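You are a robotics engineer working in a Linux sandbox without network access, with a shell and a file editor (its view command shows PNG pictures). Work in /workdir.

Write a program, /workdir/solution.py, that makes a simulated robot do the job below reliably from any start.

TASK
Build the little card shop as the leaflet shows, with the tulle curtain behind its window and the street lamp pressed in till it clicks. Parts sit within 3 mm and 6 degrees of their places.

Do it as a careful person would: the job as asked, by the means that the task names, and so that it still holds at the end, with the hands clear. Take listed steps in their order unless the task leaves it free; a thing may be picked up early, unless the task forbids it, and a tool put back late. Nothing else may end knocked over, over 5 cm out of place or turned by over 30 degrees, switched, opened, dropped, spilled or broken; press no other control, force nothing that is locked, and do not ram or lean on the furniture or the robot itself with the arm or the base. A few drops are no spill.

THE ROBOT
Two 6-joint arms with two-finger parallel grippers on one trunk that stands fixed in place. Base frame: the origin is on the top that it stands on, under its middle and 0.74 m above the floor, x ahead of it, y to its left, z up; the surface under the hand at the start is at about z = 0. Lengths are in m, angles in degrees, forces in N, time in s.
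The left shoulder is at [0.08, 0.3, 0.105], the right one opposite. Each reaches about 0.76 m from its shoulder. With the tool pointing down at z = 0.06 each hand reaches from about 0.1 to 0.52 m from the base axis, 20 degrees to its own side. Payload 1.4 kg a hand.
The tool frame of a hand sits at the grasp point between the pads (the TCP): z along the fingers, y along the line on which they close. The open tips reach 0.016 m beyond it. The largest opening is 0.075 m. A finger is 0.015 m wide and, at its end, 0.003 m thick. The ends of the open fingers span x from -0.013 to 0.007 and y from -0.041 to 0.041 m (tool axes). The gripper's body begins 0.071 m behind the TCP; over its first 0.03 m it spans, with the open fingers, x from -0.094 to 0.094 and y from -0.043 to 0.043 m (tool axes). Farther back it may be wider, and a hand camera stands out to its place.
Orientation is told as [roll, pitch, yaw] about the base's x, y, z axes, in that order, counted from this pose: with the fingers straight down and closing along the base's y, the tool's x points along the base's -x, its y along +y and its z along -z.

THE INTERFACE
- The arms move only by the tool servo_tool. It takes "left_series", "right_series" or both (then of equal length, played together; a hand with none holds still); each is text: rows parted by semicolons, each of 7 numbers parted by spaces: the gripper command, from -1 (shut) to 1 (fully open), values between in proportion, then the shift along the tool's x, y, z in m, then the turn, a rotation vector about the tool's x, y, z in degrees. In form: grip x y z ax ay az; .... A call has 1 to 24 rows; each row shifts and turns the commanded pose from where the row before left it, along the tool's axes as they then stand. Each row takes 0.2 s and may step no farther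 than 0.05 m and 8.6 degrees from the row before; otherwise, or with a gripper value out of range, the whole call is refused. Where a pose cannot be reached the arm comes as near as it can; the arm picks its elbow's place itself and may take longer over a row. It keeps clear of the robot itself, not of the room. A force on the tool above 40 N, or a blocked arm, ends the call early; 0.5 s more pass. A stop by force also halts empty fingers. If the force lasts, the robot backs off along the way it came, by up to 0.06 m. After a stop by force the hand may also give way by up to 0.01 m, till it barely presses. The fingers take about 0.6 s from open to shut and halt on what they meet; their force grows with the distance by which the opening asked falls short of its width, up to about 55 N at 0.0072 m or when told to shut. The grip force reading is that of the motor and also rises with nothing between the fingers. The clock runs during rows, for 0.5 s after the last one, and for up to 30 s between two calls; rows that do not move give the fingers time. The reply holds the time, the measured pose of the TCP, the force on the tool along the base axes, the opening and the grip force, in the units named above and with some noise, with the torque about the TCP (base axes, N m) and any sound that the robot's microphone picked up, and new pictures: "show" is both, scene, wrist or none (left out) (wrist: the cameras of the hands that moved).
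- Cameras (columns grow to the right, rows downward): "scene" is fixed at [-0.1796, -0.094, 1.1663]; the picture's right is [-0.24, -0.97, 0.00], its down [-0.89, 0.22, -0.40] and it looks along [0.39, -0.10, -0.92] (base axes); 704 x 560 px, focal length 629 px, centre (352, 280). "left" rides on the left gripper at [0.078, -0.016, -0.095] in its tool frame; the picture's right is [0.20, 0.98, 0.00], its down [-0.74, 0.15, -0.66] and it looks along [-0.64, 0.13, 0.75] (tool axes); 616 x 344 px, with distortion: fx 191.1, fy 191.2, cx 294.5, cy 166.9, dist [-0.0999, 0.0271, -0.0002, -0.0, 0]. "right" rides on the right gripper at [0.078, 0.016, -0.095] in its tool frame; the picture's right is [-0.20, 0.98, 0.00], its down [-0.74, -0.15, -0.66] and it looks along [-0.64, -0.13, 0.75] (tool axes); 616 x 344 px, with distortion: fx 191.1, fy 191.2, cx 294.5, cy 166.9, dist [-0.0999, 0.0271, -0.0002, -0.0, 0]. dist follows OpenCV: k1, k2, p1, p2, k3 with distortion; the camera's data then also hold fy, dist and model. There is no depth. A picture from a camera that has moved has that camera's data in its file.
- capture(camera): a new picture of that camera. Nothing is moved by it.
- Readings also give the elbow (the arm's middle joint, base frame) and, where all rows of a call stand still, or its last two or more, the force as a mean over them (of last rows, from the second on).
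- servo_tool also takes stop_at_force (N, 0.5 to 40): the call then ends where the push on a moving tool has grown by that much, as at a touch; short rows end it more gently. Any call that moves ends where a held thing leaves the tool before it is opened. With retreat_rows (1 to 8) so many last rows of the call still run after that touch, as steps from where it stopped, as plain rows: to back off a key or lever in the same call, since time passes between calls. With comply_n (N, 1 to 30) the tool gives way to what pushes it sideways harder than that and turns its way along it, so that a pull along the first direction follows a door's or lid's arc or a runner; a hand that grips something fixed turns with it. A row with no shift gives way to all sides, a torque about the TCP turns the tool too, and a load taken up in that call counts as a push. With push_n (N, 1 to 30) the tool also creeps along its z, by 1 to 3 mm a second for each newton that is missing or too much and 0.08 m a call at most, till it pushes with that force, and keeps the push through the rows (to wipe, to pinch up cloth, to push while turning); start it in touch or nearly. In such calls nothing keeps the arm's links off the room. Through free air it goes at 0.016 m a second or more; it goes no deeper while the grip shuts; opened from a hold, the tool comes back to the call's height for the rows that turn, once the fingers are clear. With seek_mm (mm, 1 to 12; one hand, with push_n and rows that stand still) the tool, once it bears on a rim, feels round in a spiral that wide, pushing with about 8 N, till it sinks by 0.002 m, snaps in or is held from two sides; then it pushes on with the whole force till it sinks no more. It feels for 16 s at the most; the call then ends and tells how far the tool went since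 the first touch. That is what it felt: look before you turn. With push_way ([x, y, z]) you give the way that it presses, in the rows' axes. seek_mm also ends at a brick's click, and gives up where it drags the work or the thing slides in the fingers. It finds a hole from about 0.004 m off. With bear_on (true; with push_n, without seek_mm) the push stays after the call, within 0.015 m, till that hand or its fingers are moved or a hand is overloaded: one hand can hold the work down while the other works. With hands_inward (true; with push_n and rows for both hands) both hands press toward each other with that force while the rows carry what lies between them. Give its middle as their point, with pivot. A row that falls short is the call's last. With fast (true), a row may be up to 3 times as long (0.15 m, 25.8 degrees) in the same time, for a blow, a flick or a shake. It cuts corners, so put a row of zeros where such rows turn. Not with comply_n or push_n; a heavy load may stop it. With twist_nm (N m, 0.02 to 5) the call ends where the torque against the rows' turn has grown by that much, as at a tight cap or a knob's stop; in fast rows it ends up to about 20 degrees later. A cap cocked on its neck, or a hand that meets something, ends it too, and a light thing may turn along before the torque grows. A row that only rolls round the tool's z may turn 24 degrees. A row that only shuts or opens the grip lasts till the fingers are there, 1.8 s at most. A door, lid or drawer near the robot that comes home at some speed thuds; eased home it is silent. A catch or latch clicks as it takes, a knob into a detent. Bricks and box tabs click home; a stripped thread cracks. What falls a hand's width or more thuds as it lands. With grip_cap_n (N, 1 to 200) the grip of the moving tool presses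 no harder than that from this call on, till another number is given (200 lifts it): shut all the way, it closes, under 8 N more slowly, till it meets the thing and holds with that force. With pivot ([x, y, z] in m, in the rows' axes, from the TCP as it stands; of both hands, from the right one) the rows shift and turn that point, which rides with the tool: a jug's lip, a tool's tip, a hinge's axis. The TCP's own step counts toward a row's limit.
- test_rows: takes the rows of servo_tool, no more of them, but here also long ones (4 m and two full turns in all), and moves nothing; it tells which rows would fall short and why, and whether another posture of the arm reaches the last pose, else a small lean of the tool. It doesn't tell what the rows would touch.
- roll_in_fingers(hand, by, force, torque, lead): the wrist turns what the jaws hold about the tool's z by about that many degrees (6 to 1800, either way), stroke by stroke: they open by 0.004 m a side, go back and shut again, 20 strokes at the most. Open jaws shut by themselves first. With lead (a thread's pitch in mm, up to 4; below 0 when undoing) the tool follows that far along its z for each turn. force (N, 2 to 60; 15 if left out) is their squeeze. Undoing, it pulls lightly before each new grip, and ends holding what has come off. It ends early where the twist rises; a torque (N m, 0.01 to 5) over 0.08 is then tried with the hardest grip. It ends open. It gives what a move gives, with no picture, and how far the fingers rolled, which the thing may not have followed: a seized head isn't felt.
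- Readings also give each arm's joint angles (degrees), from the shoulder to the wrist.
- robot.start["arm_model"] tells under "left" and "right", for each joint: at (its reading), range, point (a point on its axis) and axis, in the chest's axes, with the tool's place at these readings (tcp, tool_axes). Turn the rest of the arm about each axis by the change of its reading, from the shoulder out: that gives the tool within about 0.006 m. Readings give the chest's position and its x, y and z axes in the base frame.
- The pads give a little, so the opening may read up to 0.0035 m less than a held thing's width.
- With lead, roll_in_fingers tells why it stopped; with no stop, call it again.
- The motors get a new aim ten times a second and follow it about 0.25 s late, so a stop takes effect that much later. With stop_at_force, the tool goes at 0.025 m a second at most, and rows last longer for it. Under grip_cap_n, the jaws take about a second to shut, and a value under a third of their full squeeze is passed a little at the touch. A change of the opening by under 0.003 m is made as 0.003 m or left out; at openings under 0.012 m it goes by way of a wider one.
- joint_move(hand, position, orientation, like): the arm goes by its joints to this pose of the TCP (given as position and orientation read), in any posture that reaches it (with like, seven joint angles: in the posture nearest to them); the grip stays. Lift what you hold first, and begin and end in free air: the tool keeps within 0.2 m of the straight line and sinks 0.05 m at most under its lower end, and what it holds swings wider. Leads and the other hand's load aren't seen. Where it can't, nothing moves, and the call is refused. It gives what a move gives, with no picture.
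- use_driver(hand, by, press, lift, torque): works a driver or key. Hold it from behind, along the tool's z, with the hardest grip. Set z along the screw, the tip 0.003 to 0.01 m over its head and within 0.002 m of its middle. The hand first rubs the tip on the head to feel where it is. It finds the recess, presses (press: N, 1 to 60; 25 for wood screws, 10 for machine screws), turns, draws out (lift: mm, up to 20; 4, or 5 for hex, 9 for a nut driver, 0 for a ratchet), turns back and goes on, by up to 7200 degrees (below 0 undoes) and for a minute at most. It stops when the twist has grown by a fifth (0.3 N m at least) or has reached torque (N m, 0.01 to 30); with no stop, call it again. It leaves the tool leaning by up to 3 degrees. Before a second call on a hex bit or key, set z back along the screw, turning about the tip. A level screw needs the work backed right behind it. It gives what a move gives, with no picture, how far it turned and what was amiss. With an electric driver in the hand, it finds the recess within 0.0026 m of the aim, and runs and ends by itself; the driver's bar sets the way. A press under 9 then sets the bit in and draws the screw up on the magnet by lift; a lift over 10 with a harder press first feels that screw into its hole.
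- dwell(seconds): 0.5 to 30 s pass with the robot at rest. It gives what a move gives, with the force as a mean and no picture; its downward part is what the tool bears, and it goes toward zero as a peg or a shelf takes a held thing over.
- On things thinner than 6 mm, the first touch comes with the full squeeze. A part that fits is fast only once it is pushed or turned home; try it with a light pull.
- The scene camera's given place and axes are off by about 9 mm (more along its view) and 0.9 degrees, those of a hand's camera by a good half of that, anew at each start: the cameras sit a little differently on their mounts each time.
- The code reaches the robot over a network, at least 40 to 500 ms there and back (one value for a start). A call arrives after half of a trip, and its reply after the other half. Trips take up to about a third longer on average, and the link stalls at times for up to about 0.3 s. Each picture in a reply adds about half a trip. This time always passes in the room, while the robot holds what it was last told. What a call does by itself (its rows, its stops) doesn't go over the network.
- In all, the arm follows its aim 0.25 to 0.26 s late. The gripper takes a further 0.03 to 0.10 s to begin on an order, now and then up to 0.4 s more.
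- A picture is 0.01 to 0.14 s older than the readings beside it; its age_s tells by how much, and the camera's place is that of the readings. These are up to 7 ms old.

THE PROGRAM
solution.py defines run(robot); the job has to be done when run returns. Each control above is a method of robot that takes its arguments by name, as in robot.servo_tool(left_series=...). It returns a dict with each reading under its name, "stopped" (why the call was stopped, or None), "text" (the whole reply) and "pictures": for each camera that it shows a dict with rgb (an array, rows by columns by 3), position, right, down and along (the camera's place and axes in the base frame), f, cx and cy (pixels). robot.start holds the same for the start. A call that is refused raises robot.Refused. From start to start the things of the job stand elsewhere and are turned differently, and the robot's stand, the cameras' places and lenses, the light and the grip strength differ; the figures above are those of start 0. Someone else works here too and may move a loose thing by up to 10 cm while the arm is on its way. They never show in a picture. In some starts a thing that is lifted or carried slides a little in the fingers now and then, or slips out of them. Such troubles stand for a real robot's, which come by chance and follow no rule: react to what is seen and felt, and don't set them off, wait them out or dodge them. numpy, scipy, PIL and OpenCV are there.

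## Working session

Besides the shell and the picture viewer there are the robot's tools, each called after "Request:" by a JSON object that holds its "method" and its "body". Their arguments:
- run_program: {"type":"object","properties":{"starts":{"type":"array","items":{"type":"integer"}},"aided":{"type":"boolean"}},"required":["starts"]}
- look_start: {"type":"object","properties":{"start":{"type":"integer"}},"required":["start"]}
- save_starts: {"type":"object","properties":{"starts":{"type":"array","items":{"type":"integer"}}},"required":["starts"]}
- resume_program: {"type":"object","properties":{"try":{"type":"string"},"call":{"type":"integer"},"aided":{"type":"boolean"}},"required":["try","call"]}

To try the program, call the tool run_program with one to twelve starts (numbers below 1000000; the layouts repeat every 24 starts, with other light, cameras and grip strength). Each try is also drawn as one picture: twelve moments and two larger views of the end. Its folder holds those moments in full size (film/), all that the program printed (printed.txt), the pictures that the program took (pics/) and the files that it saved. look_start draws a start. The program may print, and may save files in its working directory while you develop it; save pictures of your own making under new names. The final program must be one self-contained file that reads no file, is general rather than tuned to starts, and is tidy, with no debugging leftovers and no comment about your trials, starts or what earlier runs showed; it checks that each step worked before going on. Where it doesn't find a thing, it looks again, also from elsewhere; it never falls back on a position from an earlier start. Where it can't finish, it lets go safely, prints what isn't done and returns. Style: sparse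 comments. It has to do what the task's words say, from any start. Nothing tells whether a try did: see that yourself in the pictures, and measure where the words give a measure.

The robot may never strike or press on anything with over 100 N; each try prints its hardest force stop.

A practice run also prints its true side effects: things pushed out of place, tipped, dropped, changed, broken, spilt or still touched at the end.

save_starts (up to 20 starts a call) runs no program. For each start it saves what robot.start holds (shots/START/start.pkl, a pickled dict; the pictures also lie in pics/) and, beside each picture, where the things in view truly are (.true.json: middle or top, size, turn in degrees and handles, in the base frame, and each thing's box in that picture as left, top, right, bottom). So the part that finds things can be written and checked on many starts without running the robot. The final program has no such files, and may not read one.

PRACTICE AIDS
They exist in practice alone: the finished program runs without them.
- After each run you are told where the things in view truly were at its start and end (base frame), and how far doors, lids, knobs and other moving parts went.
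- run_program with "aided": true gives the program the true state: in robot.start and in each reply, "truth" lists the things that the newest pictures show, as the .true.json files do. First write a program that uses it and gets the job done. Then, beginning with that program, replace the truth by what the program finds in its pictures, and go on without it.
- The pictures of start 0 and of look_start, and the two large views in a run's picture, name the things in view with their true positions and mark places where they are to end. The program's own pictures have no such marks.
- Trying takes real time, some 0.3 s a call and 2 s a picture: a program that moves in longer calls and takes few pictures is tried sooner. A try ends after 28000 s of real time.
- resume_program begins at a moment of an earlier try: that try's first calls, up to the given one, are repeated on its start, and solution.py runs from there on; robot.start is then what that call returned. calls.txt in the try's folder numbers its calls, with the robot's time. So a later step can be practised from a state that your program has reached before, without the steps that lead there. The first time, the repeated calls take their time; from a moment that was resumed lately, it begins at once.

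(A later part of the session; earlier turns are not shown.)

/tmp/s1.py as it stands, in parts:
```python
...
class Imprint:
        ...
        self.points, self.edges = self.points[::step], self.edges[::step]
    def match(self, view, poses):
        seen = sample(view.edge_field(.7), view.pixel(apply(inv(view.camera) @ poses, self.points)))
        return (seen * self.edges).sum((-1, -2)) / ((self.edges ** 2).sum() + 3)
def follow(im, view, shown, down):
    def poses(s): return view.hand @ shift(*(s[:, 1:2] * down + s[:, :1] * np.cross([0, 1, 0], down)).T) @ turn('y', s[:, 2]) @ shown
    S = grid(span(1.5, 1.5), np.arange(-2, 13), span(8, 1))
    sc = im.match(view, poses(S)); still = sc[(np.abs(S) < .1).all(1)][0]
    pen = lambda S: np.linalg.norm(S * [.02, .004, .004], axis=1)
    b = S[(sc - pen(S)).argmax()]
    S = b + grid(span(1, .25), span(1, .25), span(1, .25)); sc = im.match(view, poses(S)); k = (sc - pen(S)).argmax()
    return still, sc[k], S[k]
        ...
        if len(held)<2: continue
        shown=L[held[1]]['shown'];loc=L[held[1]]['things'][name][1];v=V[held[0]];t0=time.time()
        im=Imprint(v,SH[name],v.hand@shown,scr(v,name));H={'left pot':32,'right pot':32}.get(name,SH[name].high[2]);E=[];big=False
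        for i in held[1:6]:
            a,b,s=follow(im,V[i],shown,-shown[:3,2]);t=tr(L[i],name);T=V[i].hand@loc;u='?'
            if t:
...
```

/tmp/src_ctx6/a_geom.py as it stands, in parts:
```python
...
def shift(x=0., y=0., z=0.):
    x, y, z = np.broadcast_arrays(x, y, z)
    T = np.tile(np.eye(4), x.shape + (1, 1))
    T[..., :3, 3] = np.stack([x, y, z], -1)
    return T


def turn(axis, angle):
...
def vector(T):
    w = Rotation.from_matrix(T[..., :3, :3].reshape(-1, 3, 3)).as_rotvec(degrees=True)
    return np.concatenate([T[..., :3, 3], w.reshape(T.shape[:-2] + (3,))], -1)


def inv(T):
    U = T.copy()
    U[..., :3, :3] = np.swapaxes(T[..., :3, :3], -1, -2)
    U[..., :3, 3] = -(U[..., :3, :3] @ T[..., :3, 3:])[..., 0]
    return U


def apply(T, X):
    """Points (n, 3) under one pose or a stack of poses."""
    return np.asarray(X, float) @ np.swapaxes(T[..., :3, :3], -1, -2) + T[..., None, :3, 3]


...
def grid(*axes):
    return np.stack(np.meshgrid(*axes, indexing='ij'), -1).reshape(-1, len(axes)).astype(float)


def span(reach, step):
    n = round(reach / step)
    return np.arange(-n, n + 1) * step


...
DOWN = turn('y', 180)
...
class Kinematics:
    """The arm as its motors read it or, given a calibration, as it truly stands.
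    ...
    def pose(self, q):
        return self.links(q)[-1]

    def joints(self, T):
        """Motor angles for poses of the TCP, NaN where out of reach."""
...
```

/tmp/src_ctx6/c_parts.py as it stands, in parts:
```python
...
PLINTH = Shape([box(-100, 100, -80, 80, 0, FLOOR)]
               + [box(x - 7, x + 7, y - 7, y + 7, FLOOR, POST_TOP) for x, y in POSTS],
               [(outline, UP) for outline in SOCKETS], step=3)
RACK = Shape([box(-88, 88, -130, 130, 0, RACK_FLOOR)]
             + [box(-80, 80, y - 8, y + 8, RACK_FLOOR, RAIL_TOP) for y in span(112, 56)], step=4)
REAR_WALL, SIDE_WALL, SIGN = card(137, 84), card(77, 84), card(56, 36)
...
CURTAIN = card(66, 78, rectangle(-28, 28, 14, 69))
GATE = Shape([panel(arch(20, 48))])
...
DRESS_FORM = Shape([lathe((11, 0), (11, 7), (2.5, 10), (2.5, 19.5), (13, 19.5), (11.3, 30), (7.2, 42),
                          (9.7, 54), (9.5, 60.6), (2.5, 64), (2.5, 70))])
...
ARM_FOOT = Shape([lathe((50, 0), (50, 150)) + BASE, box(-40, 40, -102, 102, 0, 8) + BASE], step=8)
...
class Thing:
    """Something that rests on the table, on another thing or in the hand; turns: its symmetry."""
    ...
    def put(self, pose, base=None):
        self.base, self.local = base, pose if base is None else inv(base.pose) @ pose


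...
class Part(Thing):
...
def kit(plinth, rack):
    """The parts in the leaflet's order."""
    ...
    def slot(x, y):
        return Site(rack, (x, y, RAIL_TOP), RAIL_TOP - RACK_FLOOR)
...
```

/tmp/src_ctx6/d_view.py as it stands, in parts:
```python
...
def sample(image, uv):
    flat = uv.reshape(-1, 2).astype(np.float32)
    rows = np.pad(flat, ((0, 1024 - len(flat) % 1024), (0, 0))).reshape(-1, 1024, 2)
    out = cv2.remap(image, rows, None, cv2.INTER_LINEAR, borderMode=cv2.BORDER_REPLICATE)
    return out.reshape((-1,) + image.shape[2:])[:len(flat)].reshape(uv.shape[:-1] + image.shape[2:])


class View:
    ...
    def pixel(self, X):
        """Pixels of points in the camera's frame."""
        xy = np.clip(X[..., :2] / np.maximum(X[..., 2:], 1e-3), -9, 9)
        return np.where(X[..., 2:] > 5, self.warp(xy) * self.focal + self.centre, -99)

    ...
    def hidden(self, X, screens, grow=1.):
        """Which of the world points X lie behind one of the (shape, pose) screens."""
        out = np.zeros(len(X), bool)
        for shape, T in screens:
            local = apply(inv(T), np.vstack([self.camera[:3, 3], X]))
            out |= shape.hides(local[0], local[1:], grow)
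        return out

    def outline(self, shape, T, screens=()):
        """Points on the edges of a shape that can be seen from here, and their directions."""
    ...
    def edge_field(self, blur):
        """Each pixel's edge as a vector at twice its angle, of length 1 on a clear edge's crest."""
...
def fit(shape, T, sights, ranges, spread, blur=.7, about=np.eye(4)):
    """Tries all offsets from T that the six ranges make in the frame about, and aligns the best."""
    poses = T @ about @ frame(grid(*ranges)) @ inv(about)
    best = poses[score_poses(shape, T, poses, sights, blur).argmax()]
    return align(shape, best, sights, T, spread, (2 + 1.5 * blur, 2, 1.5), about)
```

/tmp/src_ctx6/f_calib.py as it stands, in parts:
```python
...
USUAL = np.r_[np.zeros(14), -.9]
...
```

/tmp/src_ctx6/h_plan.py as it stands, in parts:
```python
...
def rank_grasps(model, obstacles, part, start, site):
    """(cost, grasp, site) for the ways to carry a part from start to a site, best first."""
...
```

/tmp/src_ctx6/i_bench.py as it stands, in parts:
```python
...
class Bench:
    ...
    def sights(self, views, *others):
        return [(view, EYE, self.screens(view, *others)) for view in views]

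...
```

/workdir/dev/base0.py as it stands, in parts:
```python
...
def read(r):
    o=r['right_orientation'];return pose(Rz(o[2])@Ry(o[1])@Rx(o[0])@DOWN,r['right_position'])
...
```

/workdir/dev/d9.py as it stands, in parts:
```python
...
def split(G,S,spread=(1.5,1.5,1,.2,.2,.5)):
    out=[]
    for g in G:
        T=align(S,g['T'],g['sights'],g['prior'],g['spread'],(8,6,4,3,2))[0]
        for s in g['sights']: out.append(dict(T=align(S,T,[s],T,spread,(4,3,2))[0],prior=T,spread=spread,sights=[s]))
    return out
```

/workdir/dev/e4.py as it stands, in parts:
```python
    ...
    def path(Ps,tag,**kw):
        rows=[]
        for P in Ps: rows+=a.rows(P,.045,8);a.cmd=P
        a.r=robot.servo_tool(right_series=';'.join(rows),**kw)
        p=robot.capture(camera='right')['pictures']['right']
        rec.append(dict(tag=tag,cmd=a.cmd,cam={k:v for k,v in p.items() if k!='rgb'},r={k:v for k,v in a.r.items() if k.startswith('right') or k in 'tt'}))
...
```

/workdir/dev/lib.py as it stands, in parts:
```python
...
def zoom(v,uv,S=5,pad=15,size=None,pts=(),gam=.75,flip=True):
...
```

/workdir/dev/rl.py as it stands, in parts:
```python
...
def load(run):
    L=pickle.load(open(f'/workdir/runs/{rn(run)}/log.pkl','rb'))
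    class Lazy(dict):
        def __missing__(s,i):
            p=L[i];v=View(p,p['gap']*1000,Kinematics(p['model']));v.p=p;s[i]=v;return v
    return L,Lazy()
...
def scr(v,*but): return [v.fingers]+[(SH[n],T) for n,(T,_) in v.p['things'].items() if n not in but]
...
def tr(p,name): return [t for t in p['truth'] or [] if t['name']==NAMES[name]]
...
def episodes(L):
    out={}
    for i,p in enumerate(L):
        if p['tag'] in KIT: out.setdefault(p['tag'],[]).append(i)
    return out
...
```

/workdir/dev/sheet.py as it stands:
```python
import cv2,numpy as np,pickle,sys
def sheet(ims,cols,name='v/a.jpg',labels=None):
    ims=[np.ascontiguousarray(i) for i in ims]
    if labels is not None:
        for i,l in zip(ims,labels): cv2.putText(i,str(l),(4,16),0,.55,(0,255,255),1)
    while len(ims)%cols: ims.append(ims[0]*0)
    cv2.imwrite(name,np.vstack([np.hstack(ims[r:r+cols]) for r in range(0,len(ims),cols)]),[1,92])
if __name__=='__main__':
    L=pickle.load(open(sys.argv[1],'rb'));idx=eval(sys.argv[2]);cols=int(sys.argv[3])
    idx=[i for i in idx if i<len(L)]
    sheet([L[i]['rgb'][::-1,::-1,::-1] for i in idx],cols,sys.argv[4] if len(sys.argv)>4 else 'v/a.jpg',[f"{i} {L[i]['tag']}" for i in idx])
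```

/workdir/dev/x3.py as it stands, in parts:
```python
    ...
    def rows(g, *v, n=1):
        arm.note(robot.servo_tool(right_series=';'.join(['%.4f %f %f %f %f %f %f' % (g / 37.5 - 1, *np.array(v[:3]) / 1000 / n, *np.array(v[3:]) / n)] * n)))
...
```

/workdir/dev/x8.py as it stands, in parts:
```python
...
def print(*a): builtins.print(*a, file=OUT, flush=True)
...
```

View /tmp/a.png

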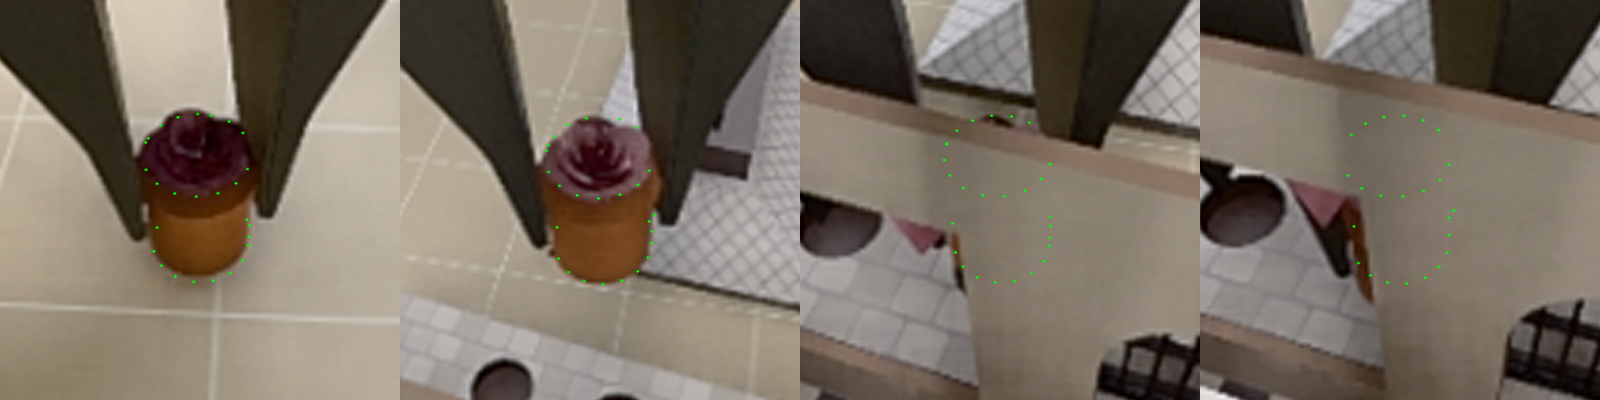

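```bash
cd /workdir && python - <<'E'
s=open('/tmp/s1.py').read()
s=s.replace("def match(self, view, poses):\n        seen = sample(view.edge_field(.7), view.pixel(apply(inv(view.camera) @ poses, self.points)))\n        return (seen * self.edges).sum((-1, -2)) / ((self.edges ** 2).sum() + 3)",
"def match(self, view, poses, k):\n        seen = sample(view.edge_field(.7), view.pixel(apply(inv(view.camera) @ poses, self.points[k])))\n        return (seen * self.edges[k]).sum((-1, -2)) / ((self.edges[k] ** 2).sum() + 25)")
s=s.replace("def follow(im, view, shown, down):","def follow(im, view, shown, down, screens):\n    vis = ~view.hidden(apply(view.hand @ shown, im.points), screens, 3)")
s=s.replace("poses(S))","poses(S), vis)").replace("-shown[:3,2])","-shown[:3,2],scr(V[i],name)[1:])").replace("shown=L[held[1]]['shown'];loc=L[held[1]]['things'][name][1]","loc=L[held[1]]['things'][name][1];shown=L[held[1]].get('shown',loc)")
open('/tmp/s1.py','w').write(s)
E
python /tmp/s1.py 21_0 21_1 21_7 22_1 22_3 22_5 22_7 22_8 22_9 22_10 22_11 2>&1 | cut -c1-220
```

```text
21_0 rear wall  66 422 0.52 0.70 (0.0 2.2 -0.8) -3/1 | 0.51 0.67 (0.0 2.0 -0.8) -3/0 | 0.56 0.71 (0.0 2.2 -0.8) -3/0 | 0.56 0.71 (0.0 2.2 -0.8) -3/1 | 0.56 0.71 (0.0 2.2 -0.8) -3/0 |
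21_0 left wall  75 257 0.75 0.75 (0.0 0.0 0.0) -0/-0 | 0.78 0.78 (0.0 0.0 0.0) -1/-1 | 0.33 0.67 (0.0 5.8 -1.2) -6/1 | 0.31 0.67 (0.0 5.8 -1.5) -6/1 | 0.31 0.67 (0.0 5.8 -1.5) -5/1 |
21_0 right pot  120 393 0.88 0.88 (0.0 0.0 0.0) -1/1 | 0.82 0.82 (0.0 0.0 0.0) -0/-1 | 0.22 0.56 (0.2 2.5 -0.2) -3/-0 | 0.00 0.00 (0.0 0.0 0.0) -2/0 | 0.00 0.00 (0.0 0.0 0.0) -2/1 |
21_0 roof       139 482 0.91 0.91 (0.0 0.0 0.0) -1/0 | 0.30 0.70 (-1.0 0.0 0.0) -2/-1 | 0.30 0.69 (-1.0 0.0 0.2) -2/-1 | 0.27 0.66 (-1.0 0.0 0.2) -2/-0 | 0.26 0.59 (-1.0 0.0 0.2) -1/-0 |
21_1 roof       138 485 0.90 0.90 (0.0 0.0 0.0) -0/0 | 0.86 0.86 (0.0 0.0 0.0) -1/-0 | 0.78 0.78 (0.0 0.0 0.0) 0/-0 | -0.01 0.46 (2.0 4.8 4.0) -2/1 | -0.01 0.49 (2.0 4.5 4.0) -3/2 |
22_3 gate       93 281 0.69 0.69 (0.0 0.0 0.0) -1/0 | 0.50 0.59 (0.2 10.2 -3.2) -1/1 | 0.43 0.43 (0.0 0.0 0.0) -1/-0 | 0.40 0.40 (0.0 0.0 0.0) -1/0 |
22_3 left pot   111 312 0.76 0.76 (0.0 0.0 0.0) 0/-0 | 0.65 0.65 (0.0 0.0 0.0) -0/-0 | 0.24 0.34 (0.2 0.8 0.5) 0/1 | 0.24 0.31 (0.0 1.0 0.8) -0/0 |
22_3 lamp       129 430 0.78 0.78 (0.0 0.0 0.0) -1/1 | 0.19 0.21 (0.0 1.0 -0.8) -2/3 | 0.21 0.32 (0.5 0.8 2.2) -1/5 | 0.20 0.29 (0.2 1.2 3.2) -2/2 | 0.17 0.26 (0.5 1.2 2.8) -1/4 |
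22_3 roof       147 480 0.86 0.86 (0.0 0.0 0.0) -3/-0 | 0.84 0.84 (0.0 0.0 0.0) -0/0 | 0.83 0.83 (0.0 0.0 0.0) -1/-0 | 0.85 0.85 (0.0 0.0 0.0) -0/-0 |
22_5 gate       93 210 0.70 0.70 (0.0 0.0 0.0) 1/-0 | 0.46 0.46 (0.0 0.0 0.0) -0/0 | 0.54 0.54 (0.0 0.0 0.0) -0/0 | 0.33 0.40 (1.2 1.5 -7.0) 1/-0 |
22_5 lamp       129 445 0.90 0.90 (0.0 0.0 0.0) -0/-0 | 0.45 0.51 (-2.0 2.5 0.5) 1/-2 | 0.41 0.48 (-2.5 3.0 0.2) 0/2 | 0.42 0.50 (-2.0 2.0 -1.2) -0/-0 | 0.15 0.23 (-0.8 -1.2 -6.8) 1/7 |
22_7 roof       139 487 0.73 0.73 (0.0 0.0 0.0) -1/0 | 0.07 0.52 (0.5 4.0 -3.5) -4/3 | 0.07 0.53 (0.5 4.0 -3.5) -5/-2 | 0.07 0.53 (0.5 4.0 -3.5) -4/-2 |
22_8 lamp       129 315 0.62 0.62 (0.0 0.0 0.0) -0/-1 | 0.22 0.26 (-1.5 2.2 -2.2) -1/3 | 0.23 0.27 (0.0 1.0 1.2) -1/5 | 0.27 0.33 (0.0 1.0 0.5) -1/5 | 0.21 0.37 (0.0 1.0 0.0) -2/6 |
22_10 front wall 103 380 0.48 0.55 (0.0 0.5 -1.0) -0/-0 | 0.44 0.48 (0.0 1.2 -0.5) -0/0 | 0.40 0.51 (0.0 0.2 -1.8) 0/-0 | 0.39 0.52 (0.2 0.8 -1.2) 0/-0 |
22_10 lamp       130 443 0.90 0.90 (0.0 0.0 0.0) -0/0 | 0.62 0.62 (0.0 0.0 0.0) -1/1 | 0.56 0.56 (0.0 0.0 0.0) -0/1 | 0.54 0.55 (0.2 -0.2 0.8) -1/1 | 0.14 0.17 (0.2 1.2 1.8) 2/20 |
22_11 front wall 104 498 0.25 0.63 (0.0 5.8 -5.0) -9/6 | 0.28 0.55 (0.0 7.5 -3.5) -10/0 | 0.27 0.55 (0.0 6.8 -4.0) -9/-3 | 0.30 0.53 (-0.8 3.8 -6.0) -10/-3 | 0.25 0.56 (0.0 6.2 -1.5) -7/-2 |
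22_11 lamp       152 298 0.86 0.86 (0.0 0.0 0.0) -1/0 | 0.82 0.82 (0.0 0.0 0.0) 0/0 | 0.52 0.52 (0.0 0.0 0.0) 1/-0 | 0.53 0.53 (0.0 0.0 0.0) 0/0 | 0.24 0.35 (0.0 -1.0 -9.0) 1/7 |
22_11 roof       165 500 0.67 0.67 (0.0 0.0 0.0) -1/0 | 0.70 0.70 (0.0 0.0 0.0) -1/0 | 0.70 0.70 (0.0 0.0 0.0) -0/-0 | 0.72 0.72 (0.0 0.0 0.0) -1/1 | 0.49 0.56 (0.2 -0.2 -1.2) -1/0 |
```

```bash
cd /workdir && cat > /tmp/s3.py <<'E'
import sys; sys.path.insert(0,'/tmp')
from s1 import *
run,name=sys.argv[1:3]
L,V=load(run);idx=episodes(L)[name];held=[i for i in idx if L[i]['things'][name][1] is not None]
shown=L[held[1]].get('shown',L[held[1]]['things'][name][1]);v=V[held[0]];im=Imprint(v,SH[name],v.hand@shown,scr(v,name));print(vector(inv(shown)))
ims=[]
for i in held[:5]:
    view=V[i];S=grid(span(5,.5),np.arange(-1,12,.5),span(8,.5));down=-shown[:3,2]
    P=shift(*(S[:, 1:2] * down + S[:, :1] * np.cross([0, 1, 0], down)).T) @ turn('y', S[:, 2]) @ shown
    sc=np.concatenate([im.match(view,view.hand@P[j:j+2000],slice(None)) for j in range(0,len(P),2000)]);k=np.argsort(-sc)[:5];print(i,[(S[j].tolist(),round(float(sc[j]),2)) for j in k],[(t['centre'],t['tilt']) for t in tr(L[i],name)])
    uv=view.pixel(apply(inv(view.camera)@view.hand@P[k[0]],im.points));ims.append(zoom(view,uv,size=(330,800),pad=10,pts=[(uv,(0,255,0))]))
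cv2.imwrite('/tmp/a.png',np.hstack(ims))
E
python /tmp/s3.py 22_11 "front wall"
```

```text
[-31.1    0.28  75.09 177.68   0.04 -24.05]
104 [([0.0, 0.0, 0.0], 0.91), ([0.0, -0.5, -0.5], 0.86), ([0.0, 0.5, 0.5], 0.86), ([0.0, 0.5, 0.0], 0.86), ([0.0, -0.5, 0.0], 0.85)] [([0.368, -0.213, 0.048], 0)]
105 [([-2.5, 5.0, -5.5], 0.64), ([-3.0, 6.5, -4.0], 0.64), ([-3.0, 6.0, -4.5], 0.64), ([-2.5, 5.5, -5.0], 0.64), ([-3.0, 5.5, -5.0], 0.64)] [([0.368, -0.21, 0.148], 6)]
106 [([-3.0, 7.0, -3.5], 0.56), ([-2.5, 6.0, -4.5], 0.56), ([-3.0, 6.5, -4.0], 0.56), ([-1.5, 9.0, -2.5], 0.56), ([-2.5, 6.5, -4.0], 0.56)] [([0.123, -0.449, 0.16], 6)]
107 [([-2.5, 6.0, -4.5], 0.57), ([-2.5, 5.5, -4.5], 0.56), ([-2.5, 5.5, -5.0], 0.56), ([-2.0, 10.5, -1.0], 0.56), ([-2.5, 5.0, -5.0], 0.56)] [([0.124, -0.454, 0.149], 2)]
108 [([-3.0, 7.0, -3.5], 0.55), ([-3.0, 7.5, -3.0], 0.55), ([-3.0, 6.5, -4.0], 0.55), ([-3.5, 7.0, -3.5], 0.55), ([-2.0, 4.5, -5.5], 0.55)] [([0.124, -0.456, 0.145], 2)]
```

View /tmp/a.png

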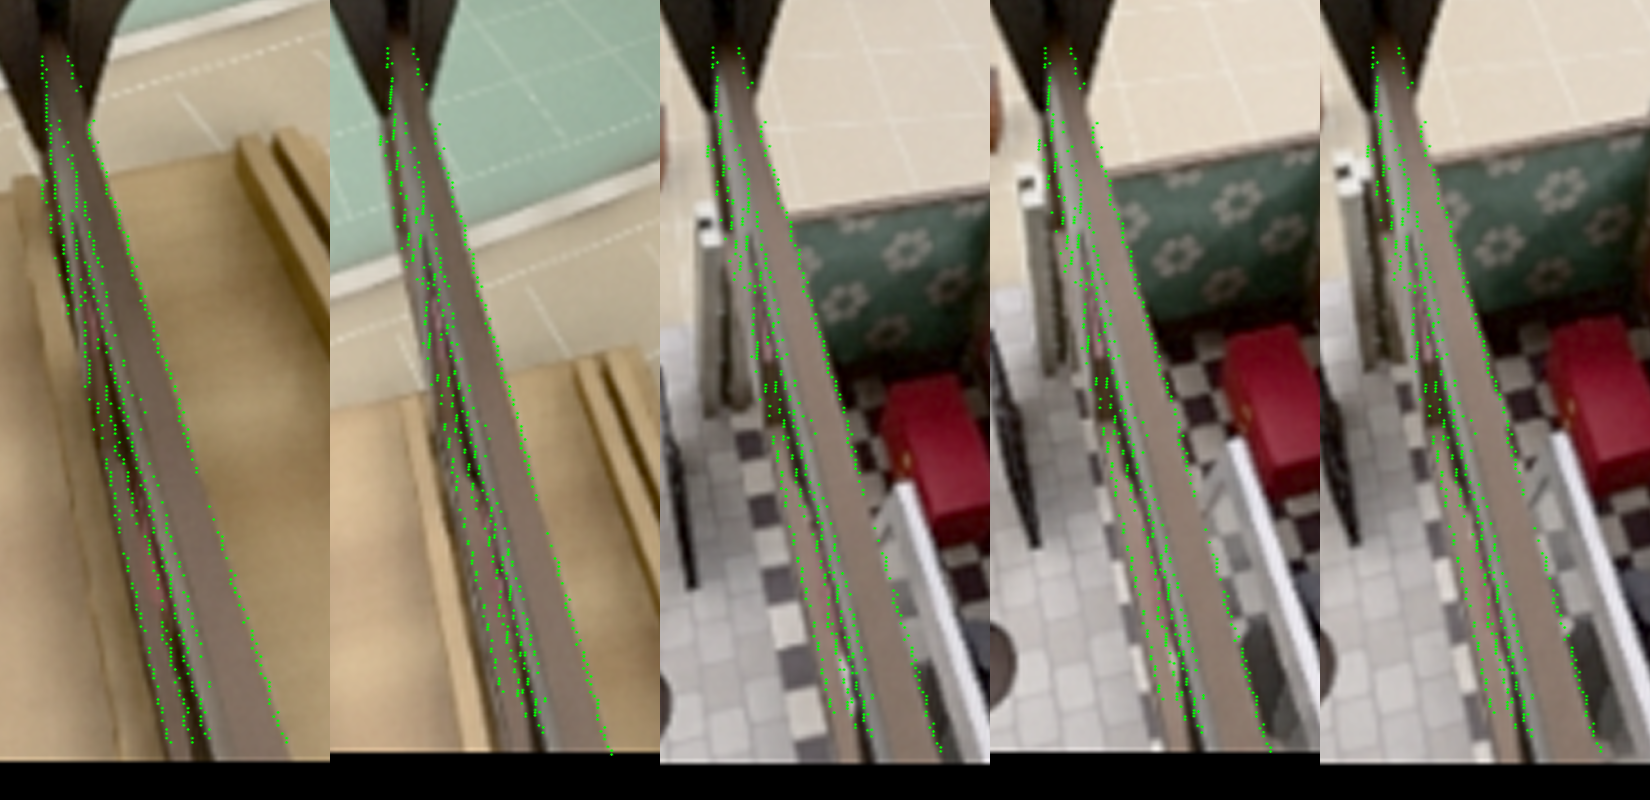

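```bash
cd /workdir && ls shots shots/0 shots/0/pics; cat /tmp/p1.py | head -40; python - <<'E'
import json,glob
d=json.load(open(glob.glob('/workdir/shots/16/pics/*scene.true.json')[0]));print(type(d)); print(str(d)[:1500])
E
```

```text
shots:
0
1
10
11
12
13
14
15
16
17
18
19
2
20
21
22
23
24
25
26
27
3
4
5
6
7
8
9

shots/0:
pics
start.pkl

shots/0/pics:
000_left.json
000_left.png
000_left.true.json
000_right.json
000_right.png
000_right.true.json
000_scene.json
000_scene.png
000_scene.true.json
import sys;sys.path.insert(0,'/workdir/dev')
from lib import *
import json
NAMES={'counter':'little shop counter','dress form':'little dress form','lamp':'little street lamp','roof':'lattice roof','chimney':'brick chimney','left pot':'little rose pot','right pot':'little rose pot'}
def layout(s):
    t=json.load(open(f'/workdir/shots/{s}/pics/000_scene.true.json'));t=t if isinstance(t,list) else t.get('things',t)
    d={}
    for x in t: d.setdefault(x['name'],[]).append(shift(x['centre'][0]*1000,x['centre'][1]*1000,0)@turn('z',x['yaw']))
    plinth=Thing('plinth',PLINTH);plinth.put(d['shop plinth'][0]);rack=Thing('rack',RACK);rack.put(d['shop front wall'][0]@shift(0,-56));P=kit(plinth)
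    for p in P:
        if p.slot is not None: p.put(rack.pose@p.slot,rack)
        elif d.get(NAMES[p.name]): p.put(d[NAMES[p.name]].pop())
    return plinth,rack,P
if __name__=='__main__':
  m=Kinematics(USUAL)
  for s in range(24):
    t0=time.time();plinth,rack,P=layout(s);out=[]
    for p in P:
        if p.local is None: out.append(p.name[:5]+':-');p.put(p.goal,p.host);continue
        obs=[(t.shape,t.pose) for t in [plinth,rack]+P if t is not p and t.local is not None]
        R=rank_grasps(m,obs,p,p.pose,p.goal)
        nm=p.name.replace('left ','l').replace('right ','r')[:4]
        out.append(f"{nm}:{R[0][0]:.1f}/{np.degrees(np.arcsin(R[0][1][2,0])):.0f}" if R else f"{nm}:XXXX")
        p.put(p.goal,p.host)
    print(s,' '.join(out),'%.0fs'%(time.time()-t0),flush=True)
<class 'dict'>
{'time_s': 0.0, 'things': [{'name': 'shop plinth', 'centre': [0.332, -0.299, 0.051], 'size': [0.2, 0.16, 0.101], 'yaw': -14.0, 'tilt': 0, 'foot_top_z': [0.0, 0.101], 'box': [374, 236, 455, 342]}, {'name': 'striped rear wall', 'centre': [0.422, -0.092, 0.048], 'size': [0.137, 0.003, 0.084], 'yaw': -95.0, 'tilt': 2, 'foot_top_z': [0.006, 0.09], 'box': [267, 253, 338, 282]}, {'name': 'short side wall', 'centre': [0.251, -0.117, 0.048], 'size': [0.077, 0.003, 0.084], 'yaw': -95.0, 'tilt': 2, 'foot_top_z': [0.006, 0.09], 'box': [316, 334, 358, 356]}, {'name': 'short side wall', 'centre': [0.314, -0.043, 0.048], 'size': [0.077, 0.003, 0.084], 'yaw': -95.0, 'tilt': 2, 'foot_top_z': [0.006, 0.09], 'box': [269, 313, 312, 335]}, {'name': 'shop front wall', 'centre': [0.366, -0.087, 0.048], 'size': [0.137, 0.003, 0.084], 'yaw': -95.0, 'tilt': 2, 'foot_top_z': [0.006, 0.09], 'box': [270, 280, 343, 308]}, {'name': 'tulle curtain', 'centre': [0.195, -0.113, 0.045], 'size': [0.066, 0.003, 0.078],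 'yaw': -95.0, 'tilt': 2, 'foot_top_z': [0.006, 0.084], 'box': [324, 364, 360, 383]}, {'name': 'arched gate', 'centre': [0.202, -0.023, 0.04], 'size': [0.04, 0.003, 0.068], 'yaw': -95.0, 'tilt': 0, 'foot_top_z': [0.006, 0.074], 'box': [283, 378, 306, 390]}, {'name': 'little dress form', 'centre': [0.101, -0.535, 0.035], 'size': [0.026, 0.026, 0.07], 'yaw': 69.0, 'tilt': 0, 'foot_top_z': [0.0, 0.07], 'box': [563, 359, 582, 378]}, {'name': 'little shop counter', 'centre': [0.161, -0.373, 0.017], 'size
```

```bash
cd /workdir && cat > /tmp/p1.py <<'E'
import sys;sys.path.insert(0,'/workdir/dev')
from lib import *
import json
NAMES={'counter':'little shop counter','dress form':'little dress form','lamp':'little street lamp','roof':'lattice roof','chimney':'brick chimney','left pot':'little rose pot','right pot':'little rose pot'}
def layout(s):
    t=json.load(open(f'/workdir/shots/{s}/pics/000_scene.true.json'))['things']
    d={}
    for x in t: d.setdefault(x['name'],[]).append(shift(x['centre'][0]*1000,x['centre'][1]*1000,0)@turn('z',x['yaw']))
    plinth=Thing('plinth',PLINTH);plinth.put(d['shop plinth'][0]);rack=Thing('rack',RACK);rack.put(d['shop front wall'][0]@shift(0,-56));P=kit(plinth,rack)
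    for p in P:
        if p.slot is not None: p.put(p.slot.pose,rack)
        elif d.get(NAMES[p.name]): p.put(d[NAMES[p.name]].pop())
    return plinth,rack,P
if __name__=='__main__':
  m=Kinematics(USUAL)
  for s in range(24):
    t0=time.time();plinth,rack,P=layout(s);out=[]
    fw=P[7];J=[]
    for side in (0,180):
        G=shift(0,0,76)@turn('z',side)@DOWN;J+=['%4.0f>%4.0f'%(m.joints(fw.pose@G)[5],m.joints(fw.home.pose@G)[5])]
    for p in P:
        if p.local is None: out.append(p.name[:5]+':-');p.put(p.home.pose,p.home.host);continue
        obs=[(t.shape,t.pose) for t in [plinth,rack]+P if t is not p and t.local is not None]
        R=rank_grasps(m,obs,p,p.pose,p.home)
        nm=p.name.replace('left ','l').replace('right ','r')[:4]
        if not R or R[0][0]>3.5: out.append(f"{nm}:{R[0][0]:.1f}/{np.degrees(np.arcsin(R[0][1][2,0])):.0f}" if R else f"{nm}:XXXX")
        p.put(p.home.pose,p.home.host)
    print(s,'plinth',vector(plinth.pose)[[0,1,5]].round(),*J,' '.join(out),'%.0fs'%(time.time()-t0),flush=True)
E
python /tmp/p1.py
```

```text
0 plinth [ 283. -460.   77.]   97>-102  -68>  62  4s
1 plinth [ 328. -378.   -7.]  104> -12  -62> 164 lwal:3.8/-10 rwal:4.6/5 4s
2 plinth [ 256. -348.  -97.]  111>  70  -56> -84 dress:- fron:5.8/-0 sign:4.7/-0 4s
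3 plinth [ 200. -493.  176.]   87> 125  -78> -39 roof:4.3/-50 4s
4 plinth [ 337. -335.  175.]  118>-177  -50>   2 lwal:4.7/-10 4s
5 plinth [ 273. -293.  -85.]  121>  74  -49> -81 fron:4.2/-0 sign:4.2/-0 4s
6 plinth [ 285. -320.  -90.]  117>  73  -52> -83 fron:3.9/-0 sign:3.9/-0 4s
7 plinth [ 277. -409.  -91.]  100>  53  -66>-107  4s
8 plinth [ 331. -431.   -6.]  104> -20  -62> 153 rwal:3.5/-25 4s
9 plinth [ 214. -430.   85.]   93>-111  -72>  50  4s
10 plinth [ 335. -303.  -83.]  121>  72  -48> -88 sign:3.6/5 3s
11 plinth [ 132. -477. -176.]  108>  97  -58> -56  3s
12 plinth [ 334. -369.   99.]  110>-103  -56>  61  3s
13 plinth [ 293. -381.  180.]  114> 163  -52> -12  3s
14 plinth [ 300. -352.   84.]  127> -86  -43>  75 chimn:- 3s
15 plinth [ 282. -385.    8.]  103> -28  -63> 141 coun:4.4/-20 3s
16 plinth [ 332. -299.  -14.]  124>   8  -46>-168 coun:XXXX fron:XXXX 3s
17 plinth [ 279. -433.  -88.]  101>  47  -65>-116  4s
18 plinth [ 285. -320.  -90.]  120>  73  -49> -83 fron:3.9/-0 sign:3.9/-0 4s
19 plinth [ 258. -393.  -95.]  103>  58  -63> -99 fron:5.4/-0 4s
20 plinth [ 258. -311.   70.]  119> -65  -50>  94 fron:3.9/-0 sign:6.0/-15 3s
21 plinth [ 324. -297.  -29.]  119>  22  -50>-150 fron:XXXX 3s
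22 plinth [ 349. -503.  -67.]   89>  26  -76>-147 lpot:4.1/-40 3s
23 plinth [ 155. -528. -172.]   84>  96  -78> -63  3s
```

```bash
cd /workdir && cat > /tmp/i1.py <<'E'
import sys; sys.path.insert(0,'/workdir/dev')
from rl import *
def inspect(v,name):
    S=SH[name];T=v.p['things'][name][0];sights=[(v,np.eye(4),scr(v,name))]
    card=S in (CURTAIN,GATE,SIGN)
    U,sup=fit(S,T,sights,(span(1.5,1.5),span(1.5,1.5),0,span(12 if card else 0,1),0,0),(1,1,.5,6 if card else .7,.7,1),1.,shift(z=4))
    n=len(v.outline(S,T,sights[0][2])[0]);e=vector(inv(T)@U)
    return sup,n,e
for run in sys.argv[1:]:
    L,V=load(run);out=[]
    for name in KIT:
        idx=[i for i,p in enumerate(L) if p['tag']=='after '+name];o=[]
        for i in idx[:2]:
            sup,n,e=inspect(V[i],name);t=tr(L[i],name);T=L[i]['things'][name][0]
            t=min(t,key=lambda t:np.linalg.norm(np.array(t['centre'])[:2]*1000-T[:2,3]))['tilt'] if t else -1
            o.append('%.2f'%sup+('(n%d)'%n if n<40 else '')+('[%.0f|%d]'%(e[3],t) if SH[name] in (CURTAIN,GATE,SIGN) or t>3 else ''))
        if o: out.append(name[:1]+name.split()[-1][:3]+' '+' '.join(o))
        V.clear()
    print(run,' | '.join(out),flush=True)
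E
python /tmp/i1.py 22_1 22_3 22_5 22_7 22_8 22_10 22_11 22_4 22_6
```

```text
22_1 ccou 0.73 0.69 | dfor 0.45 0.58 | ccur 0.62[11|11] 0.74[10|11] | rwal 0.69 0.78 | lwal 0.63 0.70 | rwal 0.66 0.61 | ggat 0.63[-1|1] 0.70[-2|1] | fwal 0.71 0.62 | lpot 0.59 0.64 | rpot 0.71 0.60(n38) | llam 0.68 0.82 | rroo 0.77 0.78 | cchi 0.49 0.46 | ssig 0.59[1|0] 0.75[2|0]
22_3 ccou 0.50 0.72 | dfor 0.51 0.49 | ccur 0.68[10|11] 0.69[7|11] | rwal 0.49 0.75 | lwal 0.82 0.58 | rwal 0.67 0.43 | ggat 0.56[2|1] 0.57[2|1] | fwal 0.56 0.62 | lpot 0.48 0.48 | rpot 0.53 0.52 | llam 0.31[0|75] 0.16[0|75] | rroo 0.73 0.66 | cchi 0.61 0.48 | ssig 0.65[0|0] 0.59[2|0]
22_5 ccou 0.67 0.60 | dfor 0.52 0.64 | ccur 0.62[7|11] 0.69[10|11] | rwal 0.60 0.55 | lwal 0.64 0.62 | rwal 0.72 0.63 | ggat 0.55[-3|3] 0.51[-3|3] | fwal 0.61 0.82 | lpot 0.49 0.74 | rpot 0.59 0.53 | llam 0.15[0|78] 0.16[-0|78] | rroo 0.76 0.76 | cchi 0.57 0.52 | ssig 0.48[8|0] 0.54[-1|0]
22_7 ccou 0.73 0.72 | dfor 0.55 0.52 | ccur 0.75[2|2] 0.76[2|2] | rwal 0.73 0.58 | lwal 0.71 0.75 | rwal 0.73 0.74 | ggat 0.64[-3|3] 0.64[-4|3] | fwal 0.67 0.74 | lpot 0.68 0.66 | rpot 0.58 0.58 | llam 0.61 0.62 | rroo 0.80 0.81 | cchi 0.63 0.64
22_8 ccou 0.81 0.58 | dfor 0.66 0.71 | ccur 0.49[9|11] 0.68[11|11] | rwal 0.59 0.77 | lwal 0.76 0.79 | rwal 0.77 0.79 | ggat 0.73[11|11] 0.73[11|11] | fwal 0.55 0.57 | lpot 0.64 0.65 | rpot 0.77 0.77 | llam 0.11[-0|91] 0.11[0|91] | rroo 0.76 0.85 | cchi 0.54 0.59 | ssig 0.77[1|0] 0.80[0|0]
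22_10 ccou 0.79 0.74 | dfor 0.53 0.63 | ccur 0.65[5|11] 0.70[12|11] | rwal 0.58 0.57 | lwal 0.69 0.78 | rwal 0.56 0.87 | ggat 0.57[-1|2] 0.55[-1|2] | fwal 0.62 0.66 | lpot 0.66 0.70 | rpot 0.65 0.51 | llam 0.36[0|75] 0.27[0|75] | rroo 0.80 0.81 | cchi 0.62 0.57 | ssig 0.48[6|0] 0.79[1|0]
22_11 ccou 0.67 0.67 | dfor 0.59 0.47 | ccur 0.49[7|11] 0.74[8|11] | rwal 0.57 0.72 | lwal 0.81 0.78 | rwal 0.77 0.77 | ggat 0.55[-2|3] 0.59[-6|3] | fwal 0.39[1|63] 0.22[0|71] | lpot 0.52 0.57 | rpot 0.69 0.59 | llam 0.19[0|47] 0.26[0|48]
22_4 ccou 0.62 0.63
22_6 
```

```bash
cd /workdir && python - <<'E'
import pickle,collections,re,glob
for f in glob.glob('runs/023*/rows.pkl'):
    R=pickle.load(open(f,'rb'));c=collections.Counter(re.sub(r'[-\d.]+','#',r[3])[:400] for r in R)
    print(f);[print('  ',n,repr(t)) for t,n in c.most_common(6)]
E
grep -h "!!" runs/022_start4/dev.txt runs/022_start6/dev.txt | cut -c1-300 | head -5; cat runs/022_start2/dev.txt | grep -v "plinth \[" | sed -n 8,40p | cut -c1-150
```

```text
runs/023_start2/rows.pkl
   306 'every row is in reach'
   65 "right hand would fall short: row # (row #: the arm would meet the robot's body; short by # m and # degrees; no clear posture reaches the last pose from here; it does with the tool turned by [#, #, #] degrees about the base axes)"
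   41 "right hand would fall short: row # (row #: the arm would meet the robot's body; short by # m and # degrees; no clear posture reaches the last pose from here)"
   28 "right hand would fall short: row #, # (row #: the arm would meet the robot's body; short by # m and # degrees; no clear posture reaches the last pose from here)"
   6 "right hand would fall short: row #, # (row #: the arm would meet the robot's body; short by # m and # degrees; no clear posture reaches the last pose from here; it does with the tool turned by [#, #, #] degrees about the base axes)"
   2 "right hand would fall short: row #, #, # (row #: the arm would meet the robot's body; short by # m and # degrees; no clear posture reaches the last pose from here)"
runs/023_start6/rows.pkl
   276 'every row is in reach'
   69 "right hand would fall short: row # (row #: the arm would meet the robot's body; short by # m and # degrees; no clear posture reaches the last pose from here; it does with the tool turned by [#, #, #] degrees about the base axes)"
   51 "right hand would fall short: row # (row #: the arm would meet the robot's body; short by # m and # degrees; no clear posture reaches the last pose from here)"
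   35 "right hand would fall short: row #, # (row #: the arm would meet the robot's body; short by # m and # degrees; no clear posture reaches the last pose from here)"
   12 "right hand would fall short: row #, # (row #: the arm would meet the robot's body; short by # m and # degrees; no clear posture reaches the last pose from here; it does with the tool turned by [#, #, #] degrees about the base axes)"
   2 "right hand would fall short: row #, #, # (row #: the arm would meet the robot's body; short by # m and # degrees; no clear posture reaches the last pose from here)"
runs/023_start4/rows.pkl
   307 'every row is in reach'
   67 "right hand would fall short: row # (row #: the arm would meet the robot's body; short by # m and # degrees; no clear posture reaches the last pose from here; it does with the tool turned by [#, #, #] degrees about the base axes)"
   46 "right hand would fall short: row # (row #: the arm would meet the robot's body; short by # m and # degrees; no clear posture reaches the last pose from here)"
   18 "right hand would fall short: row #, # (row #: the arm would meet the robot's body; short by # m and # degrees; no clear posture reaches the last pose from here)"
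   7 "right hand would fall short: row #, # (row #: the arm would meet the robot's body; short by # m and # degrees; no clear posture reaches the last pose from here; it does with the tool turned by [#, #, #] degrees about the base axes)"
   3 "right hand would fall short: row #, #, # (row #: the arm would meet the robot's body; short by # m and # degrees; no clear posture reaches the last pose from here)"
   !! call 131 None ["right hand out of reach, approached as far as the arm can: row 4 (row 4: the arm would meet the robot's body; short by 0.007 m and 0.0 degrees)"]
   !! call 134 None ['right hand out of reach, approached as far as the arm can: row 1 (row 1: joint 4 at its end (1 is at the shoulder); short by 0.02 m and 0.0 degrees)']
   !! call 139 None ["right hand out of reach, approached as far as the arm can: row 4 (row 4: the arm would meet the robot's body; short by 0.007 m and 0.0 degrees)"]
   !! call 94 None ["right hand out of reach, approached as far as the arm can: row 6 (row 6: the arm would meet the robot's body; short by 0.01 m and 0.0 degrees)"]
   !! call 96 None ["right hand out of reach, approached as far as the arm can: row 2 (row 2: the arm would meet the robot's body; short by 0.006 m and 0.0 degrees)"]
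   search chimney 0.71 0.67
   locate rack 22 0.39 [ 313.47 -132.58    0.88  -90.68]
   locate counter 24 0.71 [ 388.36 -464.65    0.64  116.7 ]
   locate dress form 26 0.59 [ 118.15 -274.1     0.39   -0.  ]
   locate left pot 28 0.60 [  58.87 -579.65    0.26   -0.  ]
   locate right pot 30 0.53 [ 426.94 -374.31    0.04    0.  ]
   locate lamp 32 0.73 [ 262.21 -650.8    -0.24   -0.  ]
   locate roof 34 0.61 [ 367.13 -656.49    1.25 -105.79]
   locate chimney 36 0.72 [ 218.48 -556.71   -0.18   15.58]
== counter cost 0.3 tilt -5 [ 0.  0. 36.] pic 37 call 86
   locate counter 37 0.69 [ 389.12 -463.26    0.65  117.58]
   locate counter 38 0.69 [ 389.41 -463.33    0.59  117.3 ]
   take [ 0.75  0.06 -0.32  0.11 -0.01  0.03] [ 0.75  0.06 -0.32  0.11 -0.01  0.03]
   load 40 0.49 0.53 [-0.75  1.5   0.  ]
 gap 18.8 force 54 call 97
   load 41 0.33 0.42 [-0.75  2.25 -1.  ]
   load 42 0.41 0.41 [0. 0. 0.]
   load 43 0.42 0.42 [0. 0. 1.]
   lower -2 [-0.51  0.48 -1.82 -0.01  0.03 -0.11] F [0.2, 0.6, 2.1]
   press 6 [-1.83  0.7  -2.5   0.09  0.22 -0.2 ] F [1.1, -0.5, 7.0]
 true (array([-34.41,  34.06,   8.  , 180.  ]), 0) want [ -34.   34.    8. -180.] curtain 2 gate 0
dress form: no grasp will do
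dress form: no grasp will do
dress form: no grasp will do
dress form: no grasp will do
TROUBLE the dress form could not be set in
```

```bash
cd /workdir && cat > /tmp/d2.py <<'E'
import sys; sys.path.insert(0,'/workdir/dev')
from rl import *
for run in ('22_2','20_2'):
    L,V=load(run)
    print(run,[(i,t['centre']) for i,p in enumerate(L) for t in tr(p,'dress form')][:3],[(t['centre'],t['yaw']) for p in L[:20] for t in tr(p,'plinth')][:1],vector(L[20]['things']['plinth'][0]),L[20]['model'].round(1))
L,V=load('22_2');ims=[]
for i in (25,26):
    v=V[i];T=L[27]['things']['dress form'][0];p,_=v.outline(DRESS_FORM,T);uv=v.pixel(apply(inv(v.camera)@T,p));p2,_=v.outline(ARM_FOOT,np.eye(4));uv2=v.pixel(apply(inv(v.camera),p2))
    ims.append(zoom(v,uv,size=(700,600),pad=70,pts=[(uv[::2],(0,255,0)),(uv2,(0,255,255))],gam=.5))
cv2.imwrite('/tmp/a.png',np.hstack(ims))
E
python /tmp/d2.py
```

```text
22_2 [(5, [0.13, -0.27, 0.035]), (7, [0.13, -0.27, 0.035]), (8, [0.13, -0.27, 0.035])] [([0.256, -0.348, 0.051], -97.0)] [ 244.33 -351.76    0.     -0.     -0.    -97.57] [-0.   0.6  0.2  2.3  1.7 -0.4  1.4  5.3 -5.8 -0.7 -0.  -0.1  0.5  0.2 -1.2]Traceback (most recent call last):
  File "/tmp/d2.py", line 5, in <module>
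    print(run,[(i,t['centre']) for i,p in enumerate(L) for t in tr(p,'dress form')][:3],[(t['centre'],t['yaw']) for p in L[:20] for t in tr(p,'plinth')][:1],vector(L[20]['things']['plinth'][0]),L[20]['model'].round(1))
                                                                                                                                                                    ~^^^^
IndexError: list index out of range
```

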